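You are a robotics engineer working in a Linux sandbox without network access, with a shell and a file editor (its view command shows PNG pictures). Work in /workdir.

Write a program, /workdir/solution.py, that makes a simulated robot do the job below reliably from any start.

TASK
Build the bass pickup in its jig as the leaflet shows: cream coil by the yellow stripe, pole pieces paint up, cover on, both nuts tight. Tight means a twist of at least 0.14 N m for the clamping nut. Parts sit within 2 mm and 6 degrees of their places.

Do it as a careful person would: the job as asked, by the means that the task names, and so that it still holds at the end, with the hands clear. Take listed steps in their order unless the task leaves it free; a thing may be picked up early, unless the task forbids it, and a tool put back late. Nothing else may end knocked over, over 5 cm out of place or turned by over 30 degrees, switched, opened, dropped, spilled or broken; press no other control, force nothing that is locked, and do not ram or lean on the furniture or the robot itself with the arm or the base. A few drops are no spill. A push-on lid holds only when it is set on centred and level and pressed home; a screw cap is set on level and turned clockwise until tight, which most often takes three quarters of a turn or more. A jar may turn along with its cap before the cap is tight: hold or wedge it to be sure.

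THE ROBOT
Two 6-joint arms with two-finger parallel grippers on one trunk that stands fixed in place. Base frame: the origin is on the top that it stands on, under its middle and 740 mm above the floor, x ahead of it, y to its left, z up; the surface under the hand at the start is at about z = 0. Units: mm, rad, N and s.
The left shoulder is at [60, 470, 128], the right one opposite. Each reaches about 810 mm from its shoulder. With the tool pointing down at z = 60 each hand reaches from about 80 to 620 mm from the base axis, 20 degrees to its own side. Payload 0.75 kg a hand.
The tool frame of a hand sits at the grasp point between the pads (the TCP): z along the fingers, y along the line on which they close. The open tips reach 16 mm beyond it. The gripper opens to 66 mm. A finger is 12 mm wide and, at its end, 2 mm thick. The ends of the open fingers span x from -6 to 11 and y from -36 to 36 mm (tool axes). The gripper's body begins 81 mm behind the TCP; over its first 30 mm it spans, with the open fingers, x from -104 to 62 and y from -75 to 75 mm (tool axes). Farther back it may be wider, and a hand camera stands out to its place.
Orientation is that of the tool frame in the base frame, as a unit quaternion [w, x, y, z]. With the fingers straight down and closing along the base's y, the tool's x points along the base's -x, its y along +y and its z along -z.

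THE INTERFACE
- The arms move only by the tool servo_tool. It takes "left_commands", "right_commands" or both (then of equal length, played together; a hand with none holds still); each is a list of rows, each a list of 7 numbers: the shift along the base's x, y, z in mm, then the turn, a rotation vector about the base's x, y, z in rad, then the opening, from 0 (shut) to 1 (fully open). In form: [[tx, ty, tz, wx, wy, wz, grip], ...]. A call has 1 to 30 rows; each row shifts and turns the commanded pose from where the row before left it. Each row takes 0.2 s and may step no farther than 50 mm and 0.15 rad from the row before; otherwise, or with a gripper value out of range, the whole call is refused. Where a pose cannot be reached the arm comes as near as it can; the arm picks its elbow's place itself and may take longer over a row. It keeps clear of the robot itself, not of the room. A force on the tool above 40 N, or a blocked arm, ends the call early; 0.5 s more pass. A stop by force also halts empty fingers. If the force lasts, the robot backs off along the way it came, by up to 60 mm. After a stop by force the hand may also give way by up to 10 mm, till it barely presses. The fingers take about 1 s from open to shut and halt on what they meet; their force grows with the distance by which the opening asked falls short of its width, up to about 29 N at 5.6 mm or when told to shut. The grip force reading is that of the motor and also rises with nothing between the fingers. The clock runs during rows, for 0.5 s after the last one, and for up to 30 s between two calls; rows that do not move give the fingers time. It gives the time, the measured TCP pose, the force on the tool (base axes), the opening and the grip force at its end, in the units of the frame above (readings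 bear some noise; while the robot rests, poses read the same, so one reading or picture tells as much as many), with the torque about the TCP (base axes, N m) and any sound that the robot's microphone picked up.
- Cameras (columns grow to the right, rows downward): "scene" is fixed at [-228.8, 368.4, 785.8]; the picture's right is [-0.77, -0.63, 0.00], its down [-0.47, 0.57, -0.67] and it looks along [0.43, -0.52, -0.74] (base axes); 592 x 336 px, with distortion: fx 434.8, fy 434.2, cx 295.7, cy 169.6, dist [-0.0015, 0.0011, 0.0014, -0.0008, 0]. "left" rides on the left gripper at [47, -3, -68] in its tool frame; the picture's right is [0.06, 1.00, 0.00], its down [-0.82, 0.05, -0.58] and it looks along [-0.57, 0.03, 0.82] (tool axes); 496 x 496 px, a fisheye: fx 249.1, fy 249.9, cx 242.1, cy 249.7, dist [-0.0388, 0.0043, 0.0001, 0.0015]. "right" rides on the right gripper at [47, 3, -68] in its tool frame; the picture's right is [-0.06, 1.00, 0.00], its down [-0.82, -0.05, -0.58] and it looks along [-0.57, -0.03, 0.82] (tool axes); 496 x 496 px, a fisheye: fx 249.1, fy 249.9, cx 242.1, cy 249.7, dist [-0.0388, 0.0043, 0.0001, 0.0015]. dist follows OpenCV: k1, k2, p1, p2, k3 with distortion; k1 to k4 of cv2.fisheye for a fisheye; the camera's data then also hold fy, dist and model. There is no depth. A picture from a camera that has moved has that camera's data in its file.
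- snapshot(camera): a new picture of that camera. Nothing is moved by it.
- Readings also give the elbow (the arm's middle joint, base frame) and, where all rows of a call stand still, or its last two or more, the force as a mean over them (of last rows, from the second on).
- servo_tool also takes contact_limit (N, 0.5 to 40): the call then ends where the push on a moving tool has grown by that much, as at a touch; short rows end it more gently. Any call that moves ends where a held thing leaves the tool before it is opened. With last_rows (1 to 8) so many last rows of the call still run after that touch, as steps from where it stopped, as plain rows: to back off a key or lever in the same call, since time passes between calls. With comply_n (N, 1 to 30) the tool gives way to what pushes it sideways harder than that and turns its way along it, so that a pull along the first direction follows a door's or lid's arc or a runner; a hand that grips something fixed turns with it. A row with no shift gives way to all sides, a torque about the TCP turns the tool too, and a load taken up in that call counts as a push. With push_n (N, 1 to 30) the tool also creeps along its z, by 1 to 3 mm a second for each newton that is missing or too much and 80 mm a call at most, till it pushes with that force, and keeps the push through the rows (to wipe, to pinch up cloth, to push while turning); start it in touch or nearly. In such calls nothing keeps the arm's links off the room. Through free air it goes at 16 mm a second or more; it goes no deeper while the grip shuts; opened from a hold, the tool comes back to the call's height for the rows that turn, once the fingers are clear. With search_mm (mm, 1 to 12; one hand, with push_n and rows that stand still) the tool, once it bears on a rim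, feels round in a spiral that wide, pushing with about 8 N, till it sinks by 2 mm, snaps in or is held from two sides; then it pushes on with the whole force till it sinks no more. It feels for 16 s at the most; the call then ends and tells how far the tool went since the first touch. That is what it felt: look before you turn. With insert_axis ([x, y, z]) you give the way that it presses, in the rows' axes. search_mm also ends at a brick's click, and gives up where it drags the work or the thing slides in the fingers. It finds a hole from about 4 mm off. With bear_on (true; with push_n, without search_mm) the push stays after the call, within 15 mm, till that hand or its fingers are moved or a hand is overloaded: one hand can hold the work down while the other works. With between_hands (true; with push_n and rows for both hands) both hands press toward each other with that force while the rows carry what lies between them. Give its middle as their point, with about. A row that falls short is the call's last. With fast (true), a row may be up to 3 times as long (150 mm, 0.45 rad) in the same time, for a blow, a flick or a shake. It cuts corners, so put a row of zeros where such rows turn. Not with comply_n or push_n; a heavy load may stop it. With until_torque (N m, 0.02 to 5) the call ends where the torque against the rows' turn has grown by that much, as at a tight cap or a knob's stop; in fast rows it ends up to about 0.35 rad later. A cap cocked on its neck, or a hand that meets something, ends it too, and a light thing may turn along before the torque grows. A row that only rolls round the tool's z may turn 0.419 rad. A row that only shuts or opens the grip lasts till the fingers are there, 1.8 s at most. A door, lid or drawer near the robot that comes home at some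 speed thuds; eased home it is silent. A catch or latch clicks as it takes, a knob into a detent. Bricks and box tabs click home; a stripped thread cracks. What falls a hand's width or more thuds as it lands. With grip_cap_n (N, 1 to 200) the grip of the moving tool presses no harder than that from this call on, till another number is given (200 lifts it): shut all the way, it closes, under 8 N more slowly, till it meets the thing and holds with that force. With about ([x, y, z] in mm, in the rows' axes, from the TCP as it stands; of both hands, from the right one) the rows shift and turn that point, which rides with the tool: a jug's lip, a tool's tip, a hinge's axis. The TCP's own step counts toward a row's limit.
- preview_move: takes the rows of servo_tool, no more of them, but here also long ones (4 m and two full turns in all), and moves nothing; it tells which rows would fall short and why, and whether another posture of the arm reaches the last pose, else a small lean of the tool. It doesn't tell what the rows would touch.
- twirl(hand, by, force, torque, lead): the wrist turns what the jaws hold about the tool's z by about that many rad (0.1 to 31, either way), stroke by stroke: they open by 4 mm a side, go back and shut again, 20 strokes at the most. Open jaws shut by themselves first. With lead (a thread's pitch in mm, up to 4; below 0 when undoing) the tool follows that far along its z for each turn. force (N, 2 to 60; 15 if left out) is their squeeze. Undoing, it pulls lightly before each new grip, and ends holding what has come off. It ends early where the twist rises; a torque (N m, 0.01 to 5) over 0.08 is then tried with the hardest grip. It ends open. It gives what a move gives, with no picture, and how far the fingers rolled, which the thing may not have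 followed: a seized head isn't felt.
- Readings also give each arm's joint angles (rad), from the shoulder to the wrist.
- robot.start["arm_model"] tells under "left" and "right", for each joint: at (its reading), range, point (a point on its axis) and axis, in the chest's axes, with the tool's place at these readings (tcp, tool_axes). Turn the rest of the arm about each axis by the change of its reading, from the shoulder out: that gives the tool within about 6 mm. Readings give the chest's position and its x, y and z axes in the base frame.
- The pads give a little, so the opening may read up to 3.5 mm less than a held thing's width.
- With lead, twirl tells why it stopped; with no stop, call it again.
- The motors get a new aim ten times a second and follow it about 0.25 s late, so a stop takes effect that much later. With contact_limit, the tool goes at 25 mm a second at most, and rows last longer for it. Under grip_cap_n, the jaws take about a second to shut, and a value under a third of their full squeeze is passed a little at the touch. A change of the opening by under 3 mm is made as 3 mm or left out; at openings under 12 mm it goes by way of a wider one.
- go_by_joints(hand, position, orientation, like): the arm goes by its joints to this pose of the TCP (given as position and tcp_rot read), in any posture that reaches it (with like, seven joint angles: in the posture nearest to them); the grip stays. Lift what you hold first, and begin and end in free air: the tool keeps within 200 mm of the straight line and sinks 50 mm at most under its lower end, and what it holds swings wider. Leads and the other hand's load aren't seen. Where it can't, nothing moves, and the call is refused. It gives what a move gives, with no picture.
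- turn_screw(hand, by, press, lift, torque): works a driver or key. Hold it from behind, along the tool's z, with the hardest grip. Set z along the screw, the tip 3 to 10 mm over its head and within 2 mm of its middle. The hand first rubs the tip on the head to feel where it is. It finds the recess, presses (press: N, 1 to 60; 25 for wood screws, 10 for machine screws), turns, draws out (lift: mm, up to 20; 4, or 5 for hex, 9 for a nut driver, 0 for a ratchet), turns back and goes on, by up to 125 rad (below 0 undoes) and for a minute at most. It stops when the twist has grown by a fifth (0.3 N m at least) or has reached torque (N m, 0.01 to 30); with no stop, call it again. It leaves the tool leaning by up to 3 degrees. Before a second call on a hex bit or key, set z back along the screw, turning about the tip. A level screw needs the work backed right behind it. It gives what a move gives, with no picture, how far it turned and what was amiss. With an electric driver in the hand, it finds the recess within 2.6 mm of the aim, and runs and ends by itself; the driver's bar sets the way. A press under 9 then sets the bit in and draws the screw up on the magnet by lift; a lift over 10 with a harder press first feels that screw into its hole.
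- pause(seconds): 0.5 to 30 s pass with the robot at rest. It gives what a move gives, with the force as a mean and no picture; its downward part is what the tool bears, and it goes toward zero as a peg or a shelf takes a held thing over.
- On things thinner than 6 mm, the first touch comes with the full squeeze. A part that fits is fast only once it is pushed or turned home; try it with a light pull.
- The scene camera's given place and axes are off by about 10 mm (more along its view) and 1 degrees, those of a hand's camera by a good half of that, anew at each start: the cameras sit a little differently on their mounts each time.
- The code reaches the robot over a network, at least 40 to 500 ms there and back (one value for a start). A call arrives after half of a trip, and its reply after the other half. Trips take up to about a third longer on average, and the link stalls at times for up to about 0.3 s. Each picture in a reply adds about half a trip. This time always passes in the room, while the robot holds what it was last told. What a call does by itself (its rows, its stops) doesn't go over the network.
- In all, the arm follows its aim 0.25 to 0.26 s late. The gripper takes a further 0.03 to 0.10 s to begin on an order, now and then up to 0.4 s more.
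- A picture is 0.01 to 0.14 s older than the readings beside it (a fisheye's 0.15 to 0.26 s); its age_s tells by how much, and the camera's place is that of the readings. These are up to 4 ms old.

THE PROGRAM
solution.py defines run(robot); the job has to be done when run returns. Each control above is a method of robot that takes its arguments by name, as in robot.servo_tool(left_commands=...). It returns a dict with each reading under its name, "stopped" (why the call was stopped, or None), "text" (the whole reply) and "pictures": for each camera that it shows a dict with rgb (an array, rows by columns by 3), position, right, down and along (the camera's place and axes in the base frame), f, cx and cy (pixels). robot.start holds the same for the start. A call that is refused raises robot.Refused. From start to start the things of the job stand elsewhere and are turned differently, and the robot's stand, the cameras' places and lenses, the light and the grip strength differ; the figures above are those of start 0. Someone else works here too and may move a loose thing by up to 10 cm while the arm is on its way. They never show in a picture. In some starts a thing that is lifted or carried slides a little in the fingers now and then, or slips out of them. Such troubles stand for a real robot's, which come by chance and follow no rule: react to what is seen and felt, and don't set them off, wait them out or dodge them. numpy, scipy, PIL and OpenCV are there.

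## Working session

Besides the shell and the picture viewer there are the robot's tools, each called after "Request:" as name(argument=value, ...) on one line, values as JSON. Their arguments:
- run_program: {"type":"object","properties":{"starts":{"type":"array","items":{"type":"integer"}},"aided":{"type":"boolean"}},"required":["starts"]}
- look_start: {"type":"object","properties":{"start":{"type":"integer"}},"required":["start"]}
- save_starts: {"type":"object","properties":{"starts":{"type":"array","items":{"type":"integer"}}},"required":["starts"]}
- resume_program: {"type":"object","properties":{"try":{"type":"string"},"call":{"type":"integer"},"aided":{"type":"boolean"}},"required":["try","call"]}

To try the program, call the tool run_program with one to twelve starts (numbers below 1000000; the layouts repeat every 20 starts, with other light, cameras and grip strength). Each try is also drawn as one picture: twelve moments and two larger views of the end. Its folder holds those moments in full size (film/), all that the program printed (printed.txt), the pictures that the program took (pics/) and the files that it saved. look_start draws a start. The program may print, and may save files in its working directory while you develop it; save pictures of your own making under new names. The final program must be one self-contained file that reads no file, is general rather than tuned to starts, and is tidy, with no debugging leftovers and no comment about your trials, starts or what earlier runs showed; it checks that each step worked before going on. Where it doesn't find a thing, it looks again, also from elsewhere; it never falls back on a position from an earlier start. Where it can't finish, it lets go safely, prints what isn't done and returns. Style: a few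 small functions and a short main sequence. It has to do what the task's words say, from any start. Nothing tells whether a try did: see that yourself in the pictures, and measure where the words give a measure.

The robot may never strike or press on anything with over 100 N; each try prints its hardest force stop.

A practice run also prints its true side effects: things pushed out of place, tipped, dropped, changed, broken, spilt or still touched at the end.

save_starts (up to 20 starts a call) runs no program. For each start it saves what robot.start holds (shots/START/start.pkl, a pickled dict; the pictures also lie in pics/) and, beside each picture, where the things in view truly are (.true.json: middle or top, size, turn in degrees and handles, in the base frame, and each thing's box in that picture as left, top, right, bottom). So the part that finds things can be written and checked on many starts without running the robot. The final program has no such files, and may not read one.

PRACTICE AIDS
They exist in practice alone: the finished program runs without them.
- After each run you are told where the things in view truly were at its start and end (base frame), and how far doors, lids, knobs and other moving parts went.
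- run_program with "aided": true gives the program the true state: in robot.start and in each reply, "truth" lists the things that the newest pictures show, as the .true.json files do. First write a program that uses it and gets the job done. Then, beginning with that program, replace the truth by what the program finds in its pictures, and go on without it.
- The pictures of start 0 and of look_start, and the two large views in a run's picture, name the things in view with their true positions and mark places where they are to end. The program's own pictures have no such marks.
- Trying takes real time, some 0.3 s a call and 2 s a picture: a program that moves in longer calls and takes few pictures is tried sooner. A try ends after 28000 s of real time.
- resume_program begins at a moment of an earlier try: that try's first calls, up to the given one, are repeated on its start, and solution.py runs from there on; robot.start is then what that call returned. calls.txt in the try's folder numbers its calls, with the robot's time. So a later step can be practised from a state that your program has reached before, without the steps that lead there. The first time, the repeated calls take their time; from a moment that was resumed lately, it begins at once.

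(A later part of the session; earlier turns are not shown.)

```bash
cd /workdir && ls && wc -l src/*.py && cat src/a_geometry.py src/b_arm.py
```

```text
__pycache__
ba_jig.py
build.sh
collect.py
dev.py
edge_groups.py
exp1.py
exp2.py
fing0.py
glob_ba.py
harness.py
idplot.py
intr.py
kin0.py
kin1.py
kin2.py
kin3.py
lib.py
off.py
parts0.py
pics
runs
shots
solution.py
src
start0
t.py
tmp
tools.py
vis0.py
   64 src/a_geometry.py
  170 src/b_arm.py
  157 src/c_shapes.py
  108 src/d_vision.py
  203 src/e_finding.py
  149 src/f_bench.py
  851 total
import collections
import itertools

import cv2
import numpy as np
from scipy.optimize import least_squares
from scipy.spatial.transform import Rotation

# ------------------------------------------------------------------ geometry

X, Y, Z = np.eye(3)


def unit(v):
    v = np.asarray(v, float)
    return v / (np.linalg.norm(v, axis=-1, keepdims=True) + 1e-12)


def pose(rotation=np.eye(3), place=(0, 0, 0)):
    T = np.eye(4)
    T[:3, :3], T[:3, 3] = rotation, place
    return T


def shift(x=0.0, y=0.0, z=0.0):
    return pose(place=(x, y, z))


def turn(axis, degrees):
    return pose(cv2.Rodrigues(axis * np.radians(degrees))[0])


def inv(T):
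    return pose(T[:3, :3].T, -T[:3, :3].T @ T[:3, 3])


def apply(T, points):
    return np.asarray(points, float) @ T[:3, :3].T + T[:3, 3]


def motion(step):
    """The pose for a shift (mm) and a rotation vector (rad)."""
    return pose(cv2.Rodrigues(np.array(step[3:], float))[0], step[:3])


def between(A, B):
    """The shift and rotation vector, in the outer frame, that take pose A to pose B."""
    return np.r_[B[:3, 3] - A[:3, 3], Rotation.from_matrix(B[:3, :3] @ A[:3, :3].T).as_rotvec()]


def axes_pose(axes, place):
    return pose(Rotation.from_matrix(np.transpose(axes)).as_matrix(), place)


def heading(v):
    return np.degrees(np.arctan2(v[1], v[0]))


DOWN = pose(np.diag([-1.0, 1.0, -1.0]))


def levelled(T, z):
    """T laid flat at the height z."""
    return shift(*T[:2, 3], z) @ turn(Z, heading(T[:3, 0]))


# ---------------------------------------------------------------------- arms


JOINTS = [0, 1, 3, 4, 5, 6]
FULL_OPENING = 66.0
# How far (degrees) a joint's command has to lead it to move it backward or forward.
SLACK = np.radians([[-0.12, -0.17, -0.70, -0.10, -0.25, -0.10], [0.12, 0.60, -0.10, 0.10, 0.20, 0.10]])
SHOULDER_SLACK_PER_MM = np.radians([-0.005, -0.0015])


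class Trouble(Exception):
    """A step did not work out."""


class Arm:
    """One arm: its kinematics, their calibration, and moves that allow for the joints' friction."""

    def __init__(self, robot, hand):
        self.robot, self.hand = robot, hand
        model, chest = robot.start["arm_model"][hand], np.array(robot.start["chest position"])
        self.axes = unit(np.array(model["axis"])[JOINTS])
        self.points = np.array(model["point"])[JOINTS] + chest
        self.zero, self.range = np.array(model["at"])[JOINTS], np.array(model["range"])[JOINTS]
        self.flange = axes_pose(model["tool_axes"], model["tcp"] + chest)
        self.side = np.sign(self.points[0, 1])
        self.errors = np.zeros(13)  # six joint offsets, the shoulder's sag, the camera's mount
        self.slack = SLACK.copy()
        self.opening, self.held, self.grip = FULL_OPENING, None, None
        self.read(robot.start)
        self.command = self.chain(self.q)[0]
        self.nominal_mount = inv(self.command) @ camera_pose(robot.start["pictures"][hand])

    def chain(self, q):
        """The tool pose, its Jacobian and the joints' places at these joint angles."""
        T, axes, points = np.eye(4), [], []
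        for axis, point, angle in zip(self.axes, self.points, q - self.zero):
            axes.append(T[:3, :3] @ axis)
            points.append(apply(T, point))
            rotation = cv2.Rodrigues(axis * angle)[0]
            T = T @ pose(rotation, point - rotation @ point)
        T = T @ self.flange
        return T, np.vstack([np.cross(axes, T[:3, 3] - points).T, np.transpose(axes)]), np.array(points)

    def reach(self, q):
        return np.linalg.norm(self.chain(q)[2][4, :2] - self.points[0, :2])

    def true_pose(self, q, errors=None):
        errors = self.errors if errors is None else errors
        sag = np.eye(6)[1] * errors[6] * (self.reach(q) - 450) / 200
        return self.chain(q + errors[:6] + sag)[0]

    def mount(self, errors=None):
        return motion((self.errors if errors is None else errors)[7:]) @ self.nominal_mount

    @property
    def tool(self):
        return self.true_pose(self.q)

    def solve(self, T, q):
        """The joint readings, near q, that truly put the tool at T; None if there are none."""
        for _ in range(25):
            miss = between(self.true_pose(q), T)
            if np.abs(miss * [1, 1, 1, 200, 200, 200]).max() < 0.02:
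                inside = (q > self.range[:, 0] + 0.08) & (q < self.range[:, 1] - 0.08)
                return q if inside.all() and q[2] > 0.3 and q[4] > 0.25 else None
            step = np.linalg.lstsq(self.chain(q + self.errors[:6])[1], miss, rcond=None)[0]
            q = q + step * min(1, 0.5 / np.abs(step).max())
        return None

    def posture(self, T):
        """The joint readings of the usual elbow-up posture for T, or None."""
        wrist = apply(T, [0, 0, -200]) - self.points[0]
        bearing = np.arctan2(wrist[1], wrist[0])
        now = self.chain(self.zero)[2][4] - self.points[0]
        q = np.array([self.zero[0] + self.axes[0, 2] * (bearing - np.arctan2(now[1], now[0])), 0.4, 1.3, 0, 1.4, 0])
        roll = between(self.chain(q)[0], T)[3:] @ self.chain(q)[1][3:, 5]
        for q[5] in (roll, roll - np.sign(roll) * 2 * np.pi):
            found = self.solve(T, q.copy())
            if found is not None:
                return found
        return None

    def read(self, reply):
        """Take the joint angles that agree best with a reply's joint and pose readings."""
        hand = self.hand
        seen = pose(Rotation.from_quat(np.roll(reply[hand + "_tcp_rot"], -1)).as_matrix(), reply[hand + "_position"])
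        q = np.array(reply[hand + "_joint angles"])[JOINTS]
        T, J, _ = self.chain(q)
        weight = 1 / np.array([0.1] * 3 + [0.001] * 3)
        self.q = q + np.linalg.lstsq(np.vstack([J * weight[:, None], np.eye(6) / 0.0007]),
                                     np.r_[between(T, seen) * weight, np.zeros(6)], rcond=None)[0]
        self.width, self.reply = reply[hand + "_gripper_width"], reply

    def gap(self):
        """How far each joint's command leads it."""
        T, J, _ = self.chain(self.q)
        gap = np.linalg.solve(J, between(T, self.command))
        return gap + np.linalg.solve(J, between(self.chain(self.q + gap)[0], self.command))

    def leads(self, q):
        leads = self.slack.copy()
        leads[:, 1] += SHOULDER_SLACK_PER_MM * self.reach(q)
        return leads

    def anchor(self, T=None):
        """Set the robot's commanded pose to a known one."""
        T = self.chain(self.q + self.leads(self.q).mean(0))[0] if T is None else T
        quaternion = np.roll(Rotation.from_matrix(T[:3, :3]).as_quat(), 1)
        self.read(self.robot.go_by_joints(hand=self.hand, position=T[:3, 3].tolist(), orientation=quaternion.tolist()))
        self.command = T

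    def send(self, commands, rest=2, **options):
        """Play commanded joint angles as rows. Gives why the robot stopped early, or None."""
        rows, grip = [], self.opening / FULL_OPENING
        for q in commands:
            T = self.chain(q)[0]
            step = between(self.command, T)
            count = int(np.ceil(max(np.linalg.norm(step[:3]) / 45, np.linalg.norm(step[3:]) / 0.14, 1e-6)))
            rows += [[*(step / count).tolist(), grip]] * count
            self.command = T
        rows += [[0.0] * 6 + [grip]] * rest
        for first in range(0, len(rows), 30):
            self.read(self.robot.servo_tool(**{self.hand + "_commands": rows[first:first + 30]}, **options))
            short = [key for key in self.reply if "out of reach" in key]
            if self.reply["stopped"] or short:
                why = self.reply["stopped"] or short[0]
                self.anchor()
                return why
        return None

    def follow(self, path, rest=2, **options):
        """Move through joint angles, each joint led by as much as its friction takes."""
        q, gap, commands = self.q, self.gap(), []
        for goal in path:
            back, forward = self.leads(goal)
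            lead = back + (forward - back) * np.clip(0.5 + (goal - q) / np.radians(0.3), 0, 1)
            if np.abs(lead - gap).max() > np.radians(0.3):
                commands.append(q + 0.85 * lead + 0.15 * gap)
            commands.append(goal + lead)
            q, gap = goal, lead
        return self.send(commands, rest, **options)

    def settle(self, T, within=0.3, tries=6):
        """Bring the tool to T through free air, learning the leads as it goes. Gives the miss (mm)."""
        for _ in range(tries):
            goal = self.solve(T, self.q)
            if goal is None:
                raise Trouble("a pose is out of reach")
            miss = between(self.tool, T)
            if np.linalg.norm(miss[:3]) < within and np.linalg.norm(miss[3:]) < within * 0.02:
                break
            share = np.clip(0.5 + (goal - self.q) / np.radians(0.3), 0, 1)
            if self.follow([goal], rest=3):
                raise Trouble("the arm met something")
            self.slack += 0.3 * np.array([1 - share, share]) * np.clip(goal - self.q, -0.01, 0.01)
        return np.linalg.norm(between(self.tool, T)[:3])

    def line(self, start, end):
        """Joint angles along the tool's straight line from one posture to another, or None."""
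        a, b = self.true_pose(start)[:3, 3], self.true_pose(end)[:3, 3]
        count = int(max(np.linalg.norm(b - a) / 30, np.abs(end - start).max() / 0.13)) + 1
        path = []
        for share in np.linspace(0, 1, count + 1)[1:]:
            q = start + share * (end - start)
            path.append(self.solve(pose(self.true_pose(q)[:3, :3], a + share * (b - a)), q))
            if path[-1] is None:
                return None
        return path
```

```bash
cd /workdir && cat src/c_shapes.py src/d_vision.py
```

```text
# -------------------------------------------------------------------- shapes

BOTH = (-1, 1)
BLOCK_TOP, STUD_TOP, STUD_Y = 28.0, 42.0, 63.0
PLATE_TOP, COIL_X, COIL_TOP, HOLE_YS = 2.0, 16.5, 12.0, (-28.5, -9.5, 9.5, 28.5)
POLE_LENGTH, NUT_LENGTH, RACK_FLOOR = 20.0, 30.0, 4.0


class Shape:
    """A thing's edges, for fitting it to pictures, and the boxes and drums that it fills."""

    def __init__(self):
        self.points, self.tangents, self.boxes, self.drums = np.zeros((0, 3)), np.zeros((0, 3)), [], []

    def add(self, points, tangents):
        self.points, self.tangents = np.vstack([self.points, points]), np.vstack([self.tangents, tangents])

    def line(self, a, b, count):
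        self.add(np.linspace(a, b, count + 2)[1:-1], np.tile(unit(np.subtract(b, a)), (count, 1)))

    def ring(self, x, y, z, radius, count=14):
        way = circle(count)
        self.add([x, y, z] + radius * way, np.cross(Z, way))

    def outline(self, x0, x1, y0, y1, z):
        for y in (y0, y1):
            self.line((x0, y, z), (x1, y, z), int((x1 - x0) / 4) + 2)
        for x in (x0, x1):
            self.line((x, y0, z), (x, y1, z), int((y1 - y0) / 4) + 2)

    def block(self, half_x, half_y, top):
        self.outline(-half_x, half_x, -half_y, half_y, top)
        self.boxes.append(np.array([[-half_x, -half_y, 0], [half_x, half_y, top]]))

    def drum(self, radius, bottom, top, count=20):
        self.ring(0, 0, top, radius, count)
        self.ring(0, 0, bottom, radius, count)
        self.drums.append((radius, bottom, top))

    def edges(self, eye):
        """Edge points and their directions, with the drums' outlines as seen from the eye."""
        points, tangents = [self.points], [self.tangents]
        for radius, bottom, top in self.drums:
            spread = np.arccos(min(radius / (np.hypot(*eye[:2]) + 1e-9), 1))
            for angle in np.arctan2(eye[1], eye[0]) + spread * np.array(BOTH):
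                side = radius * np.cos(angle), radius * np.sin(angle)
                points.append(np.linspace([*side, bottom], [*side, top], 9)[1:-1])
                tangents.append(np.tile(Z, (7, 1)))
        return np.vstack(points), np.vstack(tangents)

    def hides(self, eye, points, margin=-0.15):
        """Which points the thing hides from the eye."""
        ray = points - eye + 1e-9
        hidden = np.zeros(len(points), bool)
        for low, high in self.boxes:
            a, b = (low - margin - eye) / ray, (high + margin - eye) / ray
            enter, leave = np.minimum(a, b).max(1), np.maximum(a, b).min(1)
            hidden |= (enter < leave) & (enter < 1) & (leave > 0)
        for radius, bottom, top in self.drums:
            square, half = (ray[:, :2] ** 2).sum(1), ray[:, :2] @ eye[:2]
            root = np.sqrt(np.maximum(half ** 2 - square * (eye[:2] @ eye[:2] - (radius + margin) ** 2), 0))
            a, b = (bottom - margin - eye[2]) / ray[:, 2], (top + margin - eye[2]) / ray[:, 2]
            enter = np.maximum((-half - root) / square, np.minimum(a, b))
            leave = np.minimum((-half + root) / square, np.maximum(a, b))
            hidden |= (enter < leave) & (enter < 1) & (leave > 0)
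        return hidden

    def distance(self, points):
        """How far points lie outside the thing."""
        gaps = [np.abs(points - (low + high) / 2) - (high - low) / 2 for low, high in self.boxes]
        gaps += [np.c_[np.hypot(points[:, 0], points[:, 1]) - radius, np.abs(points[:, 2] - (low + top) / 2) - (top - low) / 2]
                 for radius, low, top in self.drums]
        return np.min([np.linalg.norm(np.maximum(gap, 0), axis=1) + np.minimum(gap.max(1), 0) for gap in gaps], 0)

    def solids(self):
        """The corner points of each convex piece."""
        return [np.array(list(itertools.product(*box.T))) for box in self.boxes] + [
            np.vstack([radius * circle(16) + z * Z for z in ends]) for radius, *ends in self.drums]


def circle(count):
    angles = np.arange(count) * 2 * np.pi / count
    return np.c_[np.cos(angles), np.sin(angles), np.zeros(count)]


def make_shapes():
    """All shapes stand on z = 0 with their length along y; poles and nuts have their axis along z."""
    shapes = {name: Shape() for name in ("jig", "rack", "plate", "coil", "cover", "pole", "nut")}
    jig, rack, plate, coil, cover, pole, nut = shapes.values()
    jig.block(48.8, 93.6, 15.5)
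    jig.block(18.8, 77.5, BLOCK_TOP)
    jig.outline(-47.0, -36.7, -40, 40, 17.4)
    rack.block(35.9, 67.4, 12.2)
    plate.block(28.4, 73, PLATE_TOP)
    coil.block(9.1, 46, COIL_TOP)
    cover.block(28.6, 50.1, 19.1)
    cover.boxes.append(np.array([[-11.1, -73.2, 0], [11.1, 73.2, 2]]))
    for y in HOLE_YS:
        coil.ring(0, y, COIL_TOP, 4.65)
    for end in BOTH:
        plate.ring(0, end * STUD_Y, PLATE_TOP, 2.8)
        coil.ring(0, end * 40, COIL_TOP, 1.95, 8)
        cover.ring(0, end * STUD_Y, 2, 2.76)
        cover.line((-11.1, end * 73.2, 2), (11.1, end * 73.2, 2), 8)
        for side in BOTH:
            jig.ring(side * 39.9, end * 84.7, 17.8, 3.35, 10)
            plate.ring(side * COIL_X, end * 40, 8.6, 1.4, 6)
            cover.line((side * 11.1, end * 50.1, 2), (side * 11.1, end * 73.2, 2), 8)
            for y in (9.5, 28.5):
                cover.ring(side * COIL_X, end * y, 19.1, 5.1)
            for y in (15, 45):
                rack.ring(side * 16, end * y, 12.2, 5.34, 10)
    pole.drum(4.6, 0, POLE_LENGTH)
    nut.drum(5.0, 0, 20, 12)
    nut.drum(11.0, 20, NUT_LENGTH, 28)
    return shapes


SHAPES = make_shapes()


def finger_edges(width):
    """The sharp edges of both fingers, in the tool frame."""
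    fingers = Shape()
    for side in BOTH:
        near, far, far_root, outer, outer_root = (np.array([[7.76, 0, 16], [-1.43, -0.1, 15.9], [-23.5, 6.1, -45.2], [
            8.49, 1.4, 16], [17.9, 22.5, -31.4]]) + width / 2 * Y) * [1, side, 1]
        fingers.line(near, far, 8)
        fingers.line(far, far_root, 24)
        fingers.line(outer, outer_root, 24)
    return fingers


def finger_slices(width, side, count):
    """The corners of one finger's cross-sections from its tip to its root, in the tool frame."""
    depths, far, near, inner, outer = np.array([[-72, -30, 26, 9, 45], [-44, -23.5, 26, 6.1, 31], [
        -36.7, -20.5, 19, 5.3, 25], [16, -1.5, 8.5, 0, 1.8]]).T
    return np.array([[(np.interp(z, depths, x), side * (width / 2 + np.interp(z, depths, y)), z)
                      for x in (far, near) for y in (inner, outer)] for z in np.linspace(16, -72, count)])


def gripper_points(width):
    """Points that outline the gripper and the wrist, in the tool frame."""
    fingers = [finger_slices(width, side, 19).reshape(-1, 3) for side in BOTH]
    body = [(x, y, z) for x in np.linspace(-104, 62, 7) for y in np.linspace(-75, 75, 5) for z in (-81, -111)]
    camera = [(x, y, -62) for x in (40, 62) for y in (-18, 18)]
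    return np.vstack(fingers + [body, camera] + [50 * circle(8) - depth * Z for depth in (160, 220)])


def robot_bodies(arms):
    """The camera mast and the arms' feet, as (shape, pose)."""
    foot, tube, base = Shape(), Shape(), Shape()
    foot.drums, tube.drums = [(50, 0, 44), (40, 44, 90)], [(26, 0, 600)]
    base.drums, base.boxes = [(104, 0, 22), (58, 0, 190)], [np.array([[-190, -50, 0], [0, 50, 60]])]
    return [(foot, np.eye(4)), (tube, shift(z=70) @ turn(Y, -16))] + [(base, shift(*arm.points[0, :2])) for arm in arms]


# -------------------------------------------------------------------- vision


def camera_pose(picture):
    return axes_pose([picture["right"], picture["down"], picture["along"]], picture["position"])


class View:
    """A hand camera's picture, with the posture in which it was taken."""

    def __init__(self, arm, picture):
        self.arm, self.q, self.width = arm, arm.q, arm.width
        self.focal, self.centre = np.array([picture["f"], picture["fy"]]), np.array([picture["cx"], picture["cy"]])
        self.lens = np.r_[picture["dist"][::-1], 1]
        self.image = cv2.GaussianBlur(picture["rgb"].astype(np.float32), (0, 0), 0.7)
        self.rim = cv2.circle(np.zeros(self.image.shape[:2], np.uint8), self.centre.astype(int).tolist(), 265, 1, -1) > 0
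        self.update()

    def update(self):
        """Place the camera by the arm's present calibration and mask out the fingers."""
        self.tool = self.arm.true_pose(self.q)
        self.camera = self.tool @ self.arm.mount()
        pieces = [piece for side in BOTH for slices in [finger_slices(self.width, side, 13)]
                  for piece in np.concatenate([slices[1:], slices[:-1]], 1)]
        fingers = self.silhouette(pieces, inv(self.arm.mount()))
        self.usable = self.rim & (cv2.dilate(fingers.astype(np.uint8), np.ones((5, 5), np.uint8)) == 0)

    def project(self, points):
        across = np.hypot(points[..., 0], points[..., 1]) + 1e-9
        angle = np.arctan2(across, points[..., 2])
        return points[..., :2] * (angle * np.polyval(self.lens, angle ** 2) / across)[..., None] * self.focal + self.centre

    def ground(self, pixels, z):
        """Where the pixels' rays meet the level z."""
        flat = (pixels - self.centre) / self.focal
        bent = angle = np.linalg.norm(flat, axis=-1) + 1e-9
        for _ in range(6):
            angle = bent / np.polyval(self.lens, angle ** 2)
        rays = np.c_[flat * (np.sin(angle) / bent)[:, None], np.cos(angle)] @ self.camera[:3, :3].T
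        return self.camera[:3, 3] + rays * ((z - self.camera[2, 3]) / np.minimum(rays[:, 2], -1e-3))[:, None]

    def sample(self, pixels, image=None):
        pixels = np.asarray(pixels, np.float32).reshape(len(pixels), -1, 2)
        image = self.image if image is None else image.astype(np.float32)
        return cv2.remap(image, pixels[..., 0], pixels[..., 1], cv2.INTER_LINEAR)

    def silhouette(self, solids, T):
        mask = np.zeros(self.rim.shape, np.uint8)
        for corners in solids:
            cv2.fillConvexPoly(mask, cv2.convexHull(np.int32(self.project(apply(T, corners)) * 8)), 1, shift=3)
        return mask > 0

    def tints(self):
        """Log red and blue over green, and log brightness, each against the mat's."""
        light = np.log(self.image + 8)
        tints = np.dstack([light[..., 0] - light[..., 1], light[..., 2] - light[..., 1], light.mean(2)])
        green = self.usable & (tints[..., 0] < -0.08) & (tints[..., 1] < -0.1)
        return np.moveaxis(tints - np.median(tints[green if green.any() else self.rim], 0), 2, 0)

    def match(self, shape, T, reach, others):
        """For each visible edge point, the nearest strong edge across it within reach (pixels)."""
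        eye = inv(T)[:3, 3]
        points, tangents = shape.edges(eye)
        pixels = self.project(apply(T, points))
        shown = ~shape.hides(eye, points) & (self.sample(pixels, self.usable)[:, 0] > 0.99)
        for other, place in others:
            shown &= ~other.hides(inv(place)[:3, 3], apply(inv(place) @ T, points), 0.7)
        if shown.sum() < 10:
            return None
        points, pixels = points[shown], pixels[shown]
        along = unit(self.project(apply(T, points + 0.1 * tangents[shown])) - pixels)
        across, steps = along[:, ::-1] * [-1, 1], np.arange(-reach - 1, reach + 1.1, 0.5)
        line = pixels[:, None] + steps[:, None] * across[:, None]
        profile = sum(self.sample(line + offset * along[:, None]) for offset in (-0.8, 0, 0.8)) / 3
        slope = np.linalg.norm(profile[:, 2:] - profile[:, :-2], axis=-1)
        before, middle, after, steps = slope[:, :-2], slope[:, 1:-1], slope[:, 2:], steps[2:-2]
        merit = ((middle >= after) & (middle > before)) * np.minimum(middle, 25) * np.exp(-(steps / reach) ** 2)
        best = np.arange(len(points)), merit.argmax(1)
        bend = np.minimum(before[best] - 2 * middle[best] + after[best], -1e-6)
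        offset = steps[best[1]] + 0.5 * np.clip(0.5 * (before[best] - after[best]) / bend, -1, 1)
        return points, pixels + offset[:, None] * across, across, np.clip((middle[best] - 2) / 8, 0, 1) * (merit[best] > 0)

    def fit(self, shape, start, play, reaches=(8, 5, 3, 2, 2), others=()):
        """Fit a shape's pose in the camera frame to the picture's edges.

        play is how far (mm, rad; in the shape's frame) it may be from start. others hide it."""
        T, prior = start, np.diag(1 / np.square(play))
        for reach in reaches:
            found = self.match(shape, T, reach, others)
            if found is None:
                return Fit(start, 0.0, 0, np.diag(np.square(play)))
            points, pixels, across, strength = found
            for power in (1, 1, 2):
                seen = apply(T, points)
                error = ((self.project(seen) - pixels) * across).sum(1)
                slope = ((self.project(seen[:, None] + 1e-3 * T[:3, :3].T) - pixels[:, None]) * across[:, None]).sum(2)
                slope = (slope - error[:, None]) / 1e-3
                J = np.c_[slope, np.cross(points, slope)]
                weight = strength / (1 + (4 * error / reach) ** 2) ** power
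                H = J.T @ (J * weight[:, None]) + prior
                T = T @ motion(-np.linalg.solve(H, J.T @ (weight * error) + prior @ between(np.eye(4), inv(start) @ T)))
        good = (strength > 0.2) & (np.abs(error) < 0.8)
        return Fit(T, good.mean(), good.sum(), np.linalg.inv(H))


Fit = collections.namedtuple("Fit", "pose score count spread")
```

```bash
cd /workdir && cat src/e_finding.py
```

```text
# ------------------------------------------------- finding things, calibrating

KINDS = {"cream": "coil", "black": "coil", "red": "pole", "blue": "pole"}
REST_HEIGHT = {"jig": 0, "rack": 0, "plate": 14, "coil": 0, "cover": 0}
FREE = [15, 15, 15, 0.1, 0.1, 0.2]
ON_TABLE = [8, 8, 0.8, 0.005, 0.005, 0.2]
ERROR_SIZES = np.r_[np.radians([1, 0.7, 0.7, 2, 2, 1.5, 0.15]), 7, 7, 7, np.radians([0.7] * 3)]

Sight = collections.namedtuple("Sight", "view name fit")


class Thing:
    def __init__(self, kind, place):
        self.kind, self.pose, self.name = kind, place, KINDS.get(kind, kind)
        self.shape, self.done = SHAPES[self.name], False

    @property
    def middle(self):
        return apply(self.pose, np.vstack(self.shape.solids()).max(0) * Z / 2)

    @property
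    def upright(self):
        return self.pose[2, 2] > 0.9

    def covers(self, point, margin):
        """Whether a point lies over or under the thing."""
        return self.shape.distance(apply(inv(self.pose), [[*point[:2], self.pose[2, 3] + 1]]))[0] < margin


def blobs(mask, least):
    """The pixels (column, row) of each connected patch."""
    count, labels, stats, _ = cv2.connectedComponentsWithStats(mask.astype(np.uint8))
    return [np.argwhere(labels == label)[:, ::-1] for label in range(1, count) if stats[label, 4] >= least]


def colour_masks(view):
    red, blue, light = view.tints()
    masks = {"any": np.hypot(red, blue) > 0.17, "teal": (blue > 0.1) & (blue < 0.35) & (red < -0.05),
             "red": (red > 0.58) & (blue > -0.15), "blue": (blue > 0.34) & (red < 0.15), "nut": (blue < -0.22) & (red > 0.15)}
    return {name: mask & view.usable for name, mask in masks.items()}


def sight_fingers(view):
    """Where the fingers are in the camera frame, which shows how the camera is mounted."""
    shape, usable, view.usable = finger_edges(view.width), view.usable, view.rim
    grey = view.image.mean(2)
    strength = cv2.GaussianBlur(np.minimum(np.hypot(*np.gradient(grey)), 10) * (cv2.erode(grey, np.ones((5, 5))) < 70), (0, 0), 1.5)
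    start = inv(view.arm.nominal_mount)
    offsets = np.array(list(itertools.product(np.arange(-16, 16.1, 1.6), repeat=3)))
    merit = view.sample(view.project(apply(start, shape.points[::2]) + offsets[:, None]), strength).sum(1)
    fits = [view.fit(shape, shift(*offset) @ start, [8, 8, 8, 0.015, 0.015, 0.015]) for offset in offsets[np.argsort(-merit)[:30]]]
    view.usable = usable
    return Sight(view, "fingers", max(fits, key=lambda fit: fit.count))


def sight_flat(view, name, mask, play):
    """Fits of a flat-lying shape to those patches of the mask that have about its size."""
    shape, z, sights = SHAPES[name], REST_HEIGHT[name], []
    size = np.ptp(np.vstack(shape.solids()), axis=0)
    for pixels in blobs(mask, 120):
        middle, sides, angle = cv2.minAreaRect(np.float32(view.ground(pixels, z + size[2] * 0.6)[:, :2]))
        if not (0.75 < max(sides) / size[1] < 1.3 and -10 < min(sides) - size[0] < 10 + size[2]):
            continue
        start = inv(view.camera) @ shift(*middle, z) @ turn(Z, angle + 90 * (sides[0] > sides[1]))
        fit = max((view.fit(shape, start @ turn(Z, spin) @ shift(x, y), play, (10, 6, 4, 2, 2))
                   for spin in ((0, 180) if name == "jig" else (0,)) for x, y in ((0, 0), (5, 0), (-5, 0), (0, 8), (0, -8))),
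                  key=lambda fit: fit.count)
        if fit.score > 0.72 and fit.count > 0.55 * len(shape.points):
            sights.append(Sight(view, name, fit))
    return sights


def calibrate(arms, jig, sights):
    """Fit both arms' errors and the jig's place to all sights. The jig stays put, and all else lies level."""
    weights = []
    for _, name, fit in sights:
        noise = {"fingers": [0.02] * 3 + [1e-4] * 3, "jig": [0.3] * 3 + [1e-3] * 3}.get(name, [99, 99, 0.4, 1e-3, 1e-3, 9])
        weights.append(np.linalg.cholesky(np.linalg.inv(fit.spread + np.diag(np.square(noise)))).T)

    def misses(x):
        errors, result = dict(zip(arms, x[3:].reshape(-1, 13) * ERROR_SIZES)), [x[3:]]
        cameras = {view: view.arm.true_pose(view.q, errors[view.arm]) @ view.arm.mount(errors[view.arm])
                   for view in {sight.view for sight in sights}}
        for (view, name, fit), weight in zip(sights, weights):
            seen = (view.arm.mount(errors[view.arm]) if name == "fingers" else cameras[view]) @ fit.pose
            known = (np.eye(4) if name == "fingers" else shift(*x[:2]) @ turn(Z, x[2]) if name == "jig"
                     else levelled(seen, REST_HEIGHT[name]))
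            result.append(weight @ between(np.eye(4), inv(seen) @ known))
        return np.concatenate(result)

    start = np.concatenate([jig.pose[:2, 3], [heading(jig.pose[:3, 0])]] + [arm.errors / ERROR_SIZES for arm in arms])
    x = least_squares(misses, start, loss="soft_l1", f_scale=2, ftol=1e-4, max_nfev=25).x
    jig.pose = shift(*x[:2]) @ turn(Z, x[2])
    for arm, errors in zip(arms, x[3:].reshape(-1, 13)):
        arm.errors = errors * ERROR_SIZES
    return misses(x)


PAINT = Shape()
PAINT.drum(4.6, 10, POLE_LENGTH)
COLOURED = {"pole": (PAINT.solids(), 15 * Z), "nut": (SHAPES["nut"].solids(), 18 * Z)}


def lying(name, angle):
    """A pole or a nut on its side, with its middle over the origin and its top end toward the angle."""
    radius, _, length = SHAPES[name].drums[-1]
    return shift(z=radius) @ turn(Z, angle) @ turn(Y, 90) @ shift(z=-length / 2)


def attitudes(name):
    """The ways in which a pole or a nut can rest, and on what."""
    rests = [np.eye(4), shift(z=SHAPES[name].drums[-1][2]) @ turn(X, 180)] + [lying(name, angle) for angle in range(0, 360, 20)]
    return [(rest, []) for rest in rests] + [(shift(z=RACK_FLOOR), ["rack"])] * (name == "pole")


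def overlap(view, mask, name, place):
    """How well a pole's paint or a nut at this place agrees with a colour mask; None if it is out of sight."""
    outlines = [view.project(apply(inv(view.camera) @ place, corners)) for corners in COLOURED[name][0]]
    low, high = np.int32(np.vstack(outlines).min(0)) - 4, np.int32(np.vstack(outlines).max(0)) + 6
    window = np.s_[low[1]:high[1], low[0]:high[0]]
    if low.min() < 0 or high.max() > len(mask) or (high - low).max() < 16:
        return None
    drawn = np.zeros(mask[window].shape, np.uint8)
    for outline in outlines:
        cv2.fillConvexPoly(drawn, cv2.convexHull(np.int32((outline - low) * 8)), 1, shift=3)
    if view.usable[window][drawn > 0].mean() < 0.8:
        return None
    return (mask[window] & (drawn > 0)).sum() / (mask[window] | (drawn > 0) & view.usable[window]).sum()


def spot_small(views, masks, kind, ground, flat):
    """The poles of one colour, or the nuts, whose places agree with all views."""
    name, found = KINDS.get(kind, kind), []
    centre = COLOURED[name][1]
    patches = [(view, pixels) for view in views for pixels in blobs(masks[view][kind], 12 if name == "pole" else 60)]
    for view, pixels in sorted(patches, key=lambda patch: -len(patch[1])):
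        pixel = pixels.mean(0)[None]
        spot = view.ground(pixel, 12)[0]
        area = len(pixels) * np.sum((spot - view.camera[:3, 3]) ** 2) / view.focal.prod()
        if area > {"pole": 260, "nut": 900}[name] or ground.room(spot[None])[0] < 2 or any(
                np.linalg.norm(view.ground(pixel, known[2])[0] - known) < 14 for known in (apply(T, centre) for T in found)):
            continue
        choices = [(0, None)]
        for rest, support in attitudes(name):
            middle = view.ground(pixel, apply(rest, centre)[2])[0]
            if [thing.name for thing in flat if thing.covers(middle, 1)] == support:
                place = shift(*(middle - apply(rest, centre))) @ rest
                scores = [overlap(other, masks[other][kind], name, place) for other in views]
                scores = sorted((score for score in scores if score is not None), reverse=True)
                count = max(2, round(0.6 * len(scores)))
                choices.append((sum(scores[:count]) / count, place))
        score, place = max(choices, key=lambda choice: choice[0])
        if score > 0.45 and all(np.linalg.norm(apply(place, centre) - apply(T, centre)) > 2.4 * SHAPES[name].drums[-1][0] for T in found):
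            found.append(place)
    return [Thing(kind, place) for place in found]


def spot_flat(views, masks):
    """The rack, the baseplate, the coils and the cover, each from the view that shows it best."""
    things = []
    sights = [sight for view in views for name in ("rack", "plate", "cover", "coil")
              for sight in sight_flat(view, name, masks[view]["any"], [8, 8, 2, 0.02, 0.02, 0.2])]
    for view, name, fit in sorted(sights, key=lambda sight: np.linalg.norm(sight.fit.pose[:3, 3]) / sight.fit.score ** 4):
        fit, kind = view.fit(SHAPES[name], fit.pose, ON_TABLE, (2,)), name
        if name == "coil":
            face = view.project(apply(fit.pose, [(0, y, COIL_TOP) for y in (-19, 0, 19)]))
            kind = "cream" if np.median(view.sample(face, view.tints()[2])) > 0.25 else "black"
        thing = Thing(kind, levelled(view.camera @ fit.pose, REST_HEIGHT[name]))
        if not any(other.covers(thing.middle, 5) for other in things):
            things.append(thing)
    return things


class Ground:
    """A map of what stands ahead of the robot and is too big to be a part: the leaflet and the mat's rim."""

    CELL, CORNER, SIZE = 4.0, np.array([180, -700]), (150, 350)

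    def __init__(self):
        self.cells = np.c_[np.argwhere(np.ones(self.SIZE)) * self.CELL + self.CORNER, np.zeros(np.prod(self.SIZE))]
        self.open, self.distance = self.cells[:, 0] < 200, None

    def add(self, views, masks, things):
        for view in views:
            seen = apply(inv(view.camera), self.cells)
            bare = cv2.morphologyEx(np.uint8(view.usable & ~masks[view]["any"] & (view.tints()[2] > -0.8)),
                                    cv2.MORPH_OPEN, np.ones((7, 7), np.uint8))
            shown = view.sample(view.project(seen).reshape(*self.SIZE, 2), bare).ravel() > 0.9
            self.open |= shown & (np.linalg.norm(seen, axis=1) < 600)
        for thing in things:
            self.open |= thing.shape.distance(apply(inv(thing.pose), self.cells + thing.pose[2, 3] * Z)) < 14
        taken = cv2.morphologyEx(np.uint8(~self.open).reshape(self.SIZE), cv2.MORPH_OPEN,
                                 cv2.getStructuringElement(cv2.MORPH_ELLIPSE, (15, 15)))
        self.distance = self.CELL * (cv2.distanceTransform(1 - taken, cv2.DIST_L2, 5) - cv2.distanceTransform(taken, cv2.DIST_L2, 5))

    def room(self, points):
        """How far points lie from those things, which lean back as the leaflet does."""
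        feet = points[:, :2] - 0.45 * points[:, 2:] * [1, 0]
        index = np.int32(np.round((feet - self.CORNER) / self.CELL))
        inside = np.clip(index, 0, np.subtract(self.SIZE, 1))
        return self.distance[inside[:, 0], inside[:, 1]] + self.CELL * np.maximum(-index[:, 0], 0)
```

```bash
cd /workdir && cat src/f_bench.py harness.py solution.py build.sh tools.py off.py
```

```text
# ------------------------------------------------------- the bench as a whole

SURVEY = [(200, 380, 190, 0), (160, 230, 190, -100), (170, 230, 190, 170), (190, 230, 190, 0), (190, 60, 190, 0)]
FAR_SURVEY = [(330, 130, 170, 20), (350, 300, 170, -20)]
JIG_VIEWS = [(30, 110, 0, 0), (60, 110, -90, 0), (20, 110, -45, 15), (20, 110, 80, -15), (30, 120, 20, -20)]


class Bench:
    """Both arms and what is known of the things on the table."""

    def __init__(self, robot):
        self.robot, self.arms = robot, [Arm(robot, hand) for hand in ("left", "right")]
        self.bodies, self.ground, self.things, self.jig = robot_bodies(self.arms), Ground(), [], None

    def look(self, arm):
        return View(arm, self.robot.snapshot(camera=arm.hand)["pictures"][arm.hand])

    def margins(self, T, width, spare=None, load=None):
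        """The gripper's distance at T from each obstacle, in units of the least that feels safe."""
        points = gripper_points(width)
        safe = 2 + 0.1 * (16 - points[:, 2])
        if load is not None:
            points, safe = np.vstack([points, load]), np.r_[safe, np.full(len(load), 3.0)]
        points = apply(T, points)
        gaps = [points[:, 2]] + [shape.distance(apply(inv(place), points)) for shape, place in self.bodies + [
            (thing.shape, thing.pose) for thing in self.things
            if thing is not spare and np.linalg.norm(thing.pose[:3, 3] - T[:3, 3]) < 300]]
        if self.ground.distance is not None:
            gaps.append(self.ground.room(points))
        return (np.array(gaps) / safe).min(1)

    def cost(self, arm, T, width, spare):
        """How awkward a tool pose is; infinite if it touches something or is out of reach."""
        margins = self.margins(T, width, spare)
        q = arm.posture(T) if margins.min() > 0.4 else None
        if q is None:
            return np.inf
        strain = max(arm.reach(q) - 490, 0) / 20, max(0.6 - q[4], 0) * 6, max(abs(q[5]) - 2.5, 0) * 3, q[5] / 4
        return np.sum(np.maximum(3 - margins, 0) ** 2) + np.sum(np.square(strain))

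    def routes(self, arm, goal):
        """Ways to the goal posture as lists of postures: up, across and down, the low and direct ones first."""
        start, end = arm.tool, arm.true_pose(goal)
        lowest = max(min(start[2, 3], 130), min(end[2, 3], 130))
        for height in (lowest, lowest + 25, lowest + 50, 200):
            over = [arm.solve(shift(z=max(height - T[2, 3], 0)) @ T, q) for T, q in ((start, arm.q), (end, goal))]
            if any(q is None for q in over):
                continue
            yield [*over, goal]
            hub = [arm.solve(pose(arm.true_pose(q)[:3, :3], (220, arm.side * 220, height)), q) for q in over]
            if all(q is not None for q in hub):
                yield [over[0], *hub, over[1], goal]

    def travel(self, arm, T):
        """Take the tool, and what it holds, to T by a way that keeps clear of everything."""
        goal, best = arm.posture(T), (0.4, None)
        load = None if arm.held is None else apply(arm.grip, np.vstack(arm.held.shape.solids()))
        for route in self.routes(arm, goal) if goal is not None else ():
            legs = [arm.line(a, b) for a, b in zip([arm.q] + route, route)]
            if any(leg is None for leg in legs):
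                continue
            margins = [np.array([self.margins(arm.true_pose(q), arm.opening, arm.held, load) for q in leg]) for leg in legs]
            across = min(m[:, 0].min() / 2 for m in margins[1:-1]), min(m[:-1, 1:].min(initial=9) for m in margins[1:-1])
            best = max(best, (min(across), legs), key=lambda option: option[0])
            if best[0] > 3:
                break
        if best[1] is None:
            raise Trouble("no clear way leads to a pose")
        for leg in best[1]:
            if np.abs(leg[-1] - arm.q).max() > 0.012 and arm.follow(leg, rest=1):
                raise Trouble("the arm met something on its way")

    def park(self, arm):
        self.travel(arm, shift(230, arm.side * 400, 220) @ DOWN)

    def use(self, arm):
        """Get the other arm out of this one's way."""
        other = self.arms[1 - self.arms.index(arm)]
        if other.side * other.tool[1, 3] < 380 or other.tool[2, 3] < 190:
            self.park(other)

    def views(self, arm, poses):
        """Pictures from as many of the tool poses as can be reached safely."""
        self.use(arm)
        views = []
        for T in poses:
            if self.margins(T, arm.opening).min() > 1.5 and arm.posture(T) is not None:
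                self.travel(arm, T)
                arm.send([], rest=3)
                views.append(self.look(arm))
        return views

    def survey(self, arm, stations, twist=0):
        return self.views(arm, [shift(x, arm.side * y, z) @ turn(Z, arm.side * angle + twist) @ DOWN for x, y, z, angle in stations])

    def take_stock(self, views):
        """Replace what is known of the loose things with what these views show."""
        masks = {view: colour_masks(view) for view in views}
        fixed = [self.jig] + [thing for thing in self.things if thing.done]
        flat = [thing for thing in spot_flat(views, masks) if not self.jig.covers(thing.middle, 0)]
        self.ground.add(views, masks, fixed + flat)
        self.things = fixed + flat + [thing for kind in ("red", "blue", "nut")
                                      for thing in spot_small(views, masks, kind, self.ground, [self.jig] + flat)]

    def explore(self):
        """Find the jig, calibrate both arms on it and take stock of the parts."""
        for arm in self.arms:
            arm.anchor()
            arm.follow(arm.line(arm.q, arm.posture(shift(230, *arm.tool[1:3, 3]) @ DOWN)))
        views, sights = [], []
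        for arm in self.arms:
            own = self.survey(arm, SURVEY)
            sights.append(max((sight_fingers(view) for view in own[-3:]), key=lambda sight: sight.fit.count))
            arm.errors[7:] = between(np.eye(4), inv(arm.nominal_mount @ sights[-1].fit.pose))
            for twist in (None, 40, -40):
                own += [] if twist is None else self.survey(arm, SURVEY, twist)
                seen = self.sight_jig(own)
                if seen:
                    break
            else:
                raise Trouble("the jig is nowhere to be seen")
            best = max(seen, key=lambda sight: sight.fit.count)
            self.jig = Thing("jig", levelled(best.view.camera @ best.fit.pose, 0))
            x, y = self.jig.pose[:2, 3]
            close = self.views(arm, [shift(x, y + arm.side * side, z) @ turn(Z, arm.side * angle) @ turn(Y, -lean) @ DOWN
                                     for side, z, angle, lean in JIG_VIEWS])
            sights += seen + self.sight_jig(close)
            views += own + close
        calibrate(self.arms, self.jig, sights)
        for view in views:
            view.update()
        self.ground.add(views, {view: colour_masks(view) for view in views}, [self.jig])
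        views += [view for arm in self.arms[::-1] for view in self.survey(arm, FAR_SURVEY)]
        for view in views:
            mask = colour_masks(view)["any"]
            sights += [Sight(view, name, view.fit(SHAPES[name], sight.fit.pose, FREE, (2,))) for name in ("rack", "plate", "cover")
                       for sight in sight_flat(view, name, mask, [8, 8, 3, 0.02, 0.02, 0.2]) if sight.fit.score > 0.82]
        calibrate(self.arms, self.jig, sights)
        for view in views:
            view.update()
        self.take_stock(views)

    @staticmethod
    def sight_jig(views):
        for view in views:
            view.update()
        return [sight for view in views for sight in sight_flat(view, "jig", colour_masks(view)["teal"], FREE)]
import sys,time,pickle,os,copy; sys.path.insert(0,'/workdir')
import lib
from lib import *
np.set_printoptions(precision=2,suppress=True,linewidth=200)
class Proxy:
    def __init__(s,robot,n=0): s.robot=robot; s.start=robot.start; s.Refused=robot.Refused; s.n=n; s.truth=None; s.last=None
    def __getattr__(s,name):
        f=getattr(s.robot,name)
        def call(**k):
            r=f(**k); s.n+=1; s.truth=r.get('truth',s.truth)
            if r.get('stopped'): print(f'  [call {s.n}] {name} stopped:',r['stopped'][:150])
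            if name=='snapshot': s.last=r
            return r
        return call
def checkpoint(b,name):
    r=b.robot; b.robot=None
    for a in b.arms: a.robot=None
    pickle.dump((b,r.n),open(f'ck_{name}.pkl','wb')); b.robot=r
    for a in b.arms: a.robot=r
    print('checkpoint',name,'call',r.n)
def restore(robot,path):
    b,n=pickle.load(open('/workdir/runs/'+path,'rb')); b.robot=Proxy(robot,n)
    for a in b.arms: a.robot=b.robot
    for t in b.things: t.shape=SHAPES[t.name]
    return b
def describe(b): print(' '.join(f"{t.kind}{'' if t.upright else '~'}{t.middle[:2].round().astype(int).tolist()}".replace(' ','') for t in b.things))
import sys; sys.path.insert(0,'/workdir')
from harness import *
def run(robot):
    t=time.time(); b=Bench(Proxy(robot)); b.explore(); describe(b); checkpoint(b,'explored'); print(time.time()-t)
cd /workdir; cat src/[a-z]_*.py > lib.py
import pickle, json, numpy as np, cv2
def load(s): return pickle.load(open(f'/workdir/shots/{s}/start.pkl','rb'))
def truth(s,cam='scene'): return json.load(open(f'/workdir/shots/{s}/pics/000_{cam}.true.json'))['things']
def save(name,rgb,scale=1):
    if scale!=1: rgb=cv2.resize(rgb,None,fx=scale,fy=scale,interpolation=cv2.INTER_CUBIC)
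    cv2.imwrite('/workdir/tmp/'+name+'.png',rgb[...,::-1])
def log(run): return pickle.load(open(f'/workdir/runs/{run}/log.pkl','rb'))
def grid(ims,n):
    ims=list(ims)
    while len(ims)%n: ims.append(np.zeros_like(ims[0]))
    return np.vstack([np.hstack(ims[i:i+n]) for i in range(0,len(ims),n)])
def flip(im): return np.ascontiguousarray(im[::-1,::-1])
def views(run): return pickle.load(open(f'/workdir/runs/{run}/views.pkl','rb'))
import sys; sys.path.insert(0,'/workdir')
from tools import *
from lib import *
import lib,glob
np.set_printoptions(precision=2,suppress=True,linewidth=200)
RUNS=[r.split('/')[-2] for r in sorted(glob.glob('/workdir/runs/01[23]*/views.pkl'))]
class R: pass
def setup(run):
    D=views(run); r=R(); r.start=D['start']; A={h:Arm(r,h) for h in ('left','right')}; V=[]
    for e in D['log']:
        a=A[e['h']]; a.read(e['r']); V.append(View(a,e['pic'])); V[-1].tag=e['tag']
    return A,V
def all_truth(s):
    T={}
    for cam in ('scene','left','right'):
        for t in truth(s%20,cam): T[(t['name'],tuple(t['centre']))]=t
    return list(T.values())
def overlay(v,items,scale=2):
    im=cv2.resize(v.image.clip(0,255).astype(np.uint8),None,fx=scale,fy=scale,interpolation=cv2.INTER_CUBIC)
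    for sh,T in items:
        eye=inv(T)[:3,3]; P,_=sh.edges(eye); P=P[~sh.hides(eye,P)]
        for p in v.project(apply(T,P)):
            if np.abs(p).max()<2000: cv2.circle(im,tuple(np.round(((p+.5)*scale-.5)*16).astype(int).tolist()),14,(255,0,255),-1,cv2.LINE_AA,4)
    return flip(im)
def calibrated(run,flat=True,verbose=False):
    A,V=setup(run); arms=list(A.values()); S=[]
    for a in arms:
        W=[v for v in V if v.arm is a]; s=max((sight_fingers(v) for v in W[:3]),key=lambda s:s.fit.count); S.append(s)
        a.errors[7:]=between(np.eye(4),inv(s.fit.pose)@inv(a.nominal_mount))
    for v in V: v.update(); S+=sight_flat(v,'jig',colour_masks(v)['teal'],FREE)
    s=max(S[2:],key=lambda s:s.fit.count); jig=Thing('jig',levelled(s.view.camera@s.fit.pose,0))
    if verbose: print(run,'fingers',S[0].fit.score.round(2),S[1].fit.score.round(2),'jig in',[V.index(s.view) for s in S[2:]])
    m=calibrate(arms,jig,S)
    if flat:
        S=S[:2]
        for v in V:
            v.update(); f=v.fit(jig.shape,inv(v.camera)@jig.pose,FREE,(6,4,2,2))
            if f.score>.75 and f.count>120: S.append(Sight(v,'jig',f))
            M=colour_masks(v)['any']
            for n in ('rack','plate','cover','coil'):
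                for s in sight_flat(v,n,M,[8,8,3,.02,.02,.2]): S.append(Sight(v,n,v.fit(SHAPES[n],s.fit.pose,FREE,(2,))))
        m=calibrate(arms,jig,S)
    for v in V: v.update()
    if verbose: print('  rms',m[26:].std().round(2),len(S),'jig',jig.pose[:2,3],heading(jig.pose[:3,0]).round(2),*[np.degrees(a.errors[:7]) for a in arms])
    return A,V,jig,S
def cached(run):
    A,V=setup(run); E,J=pickle.load(open(f'/workdir/tmp/cal_{run}.pkl','rb'))
    for h in A: A[h].errors=E[h]
    for v in V: v.update()
    return A,V,Thing('jig',J)
```

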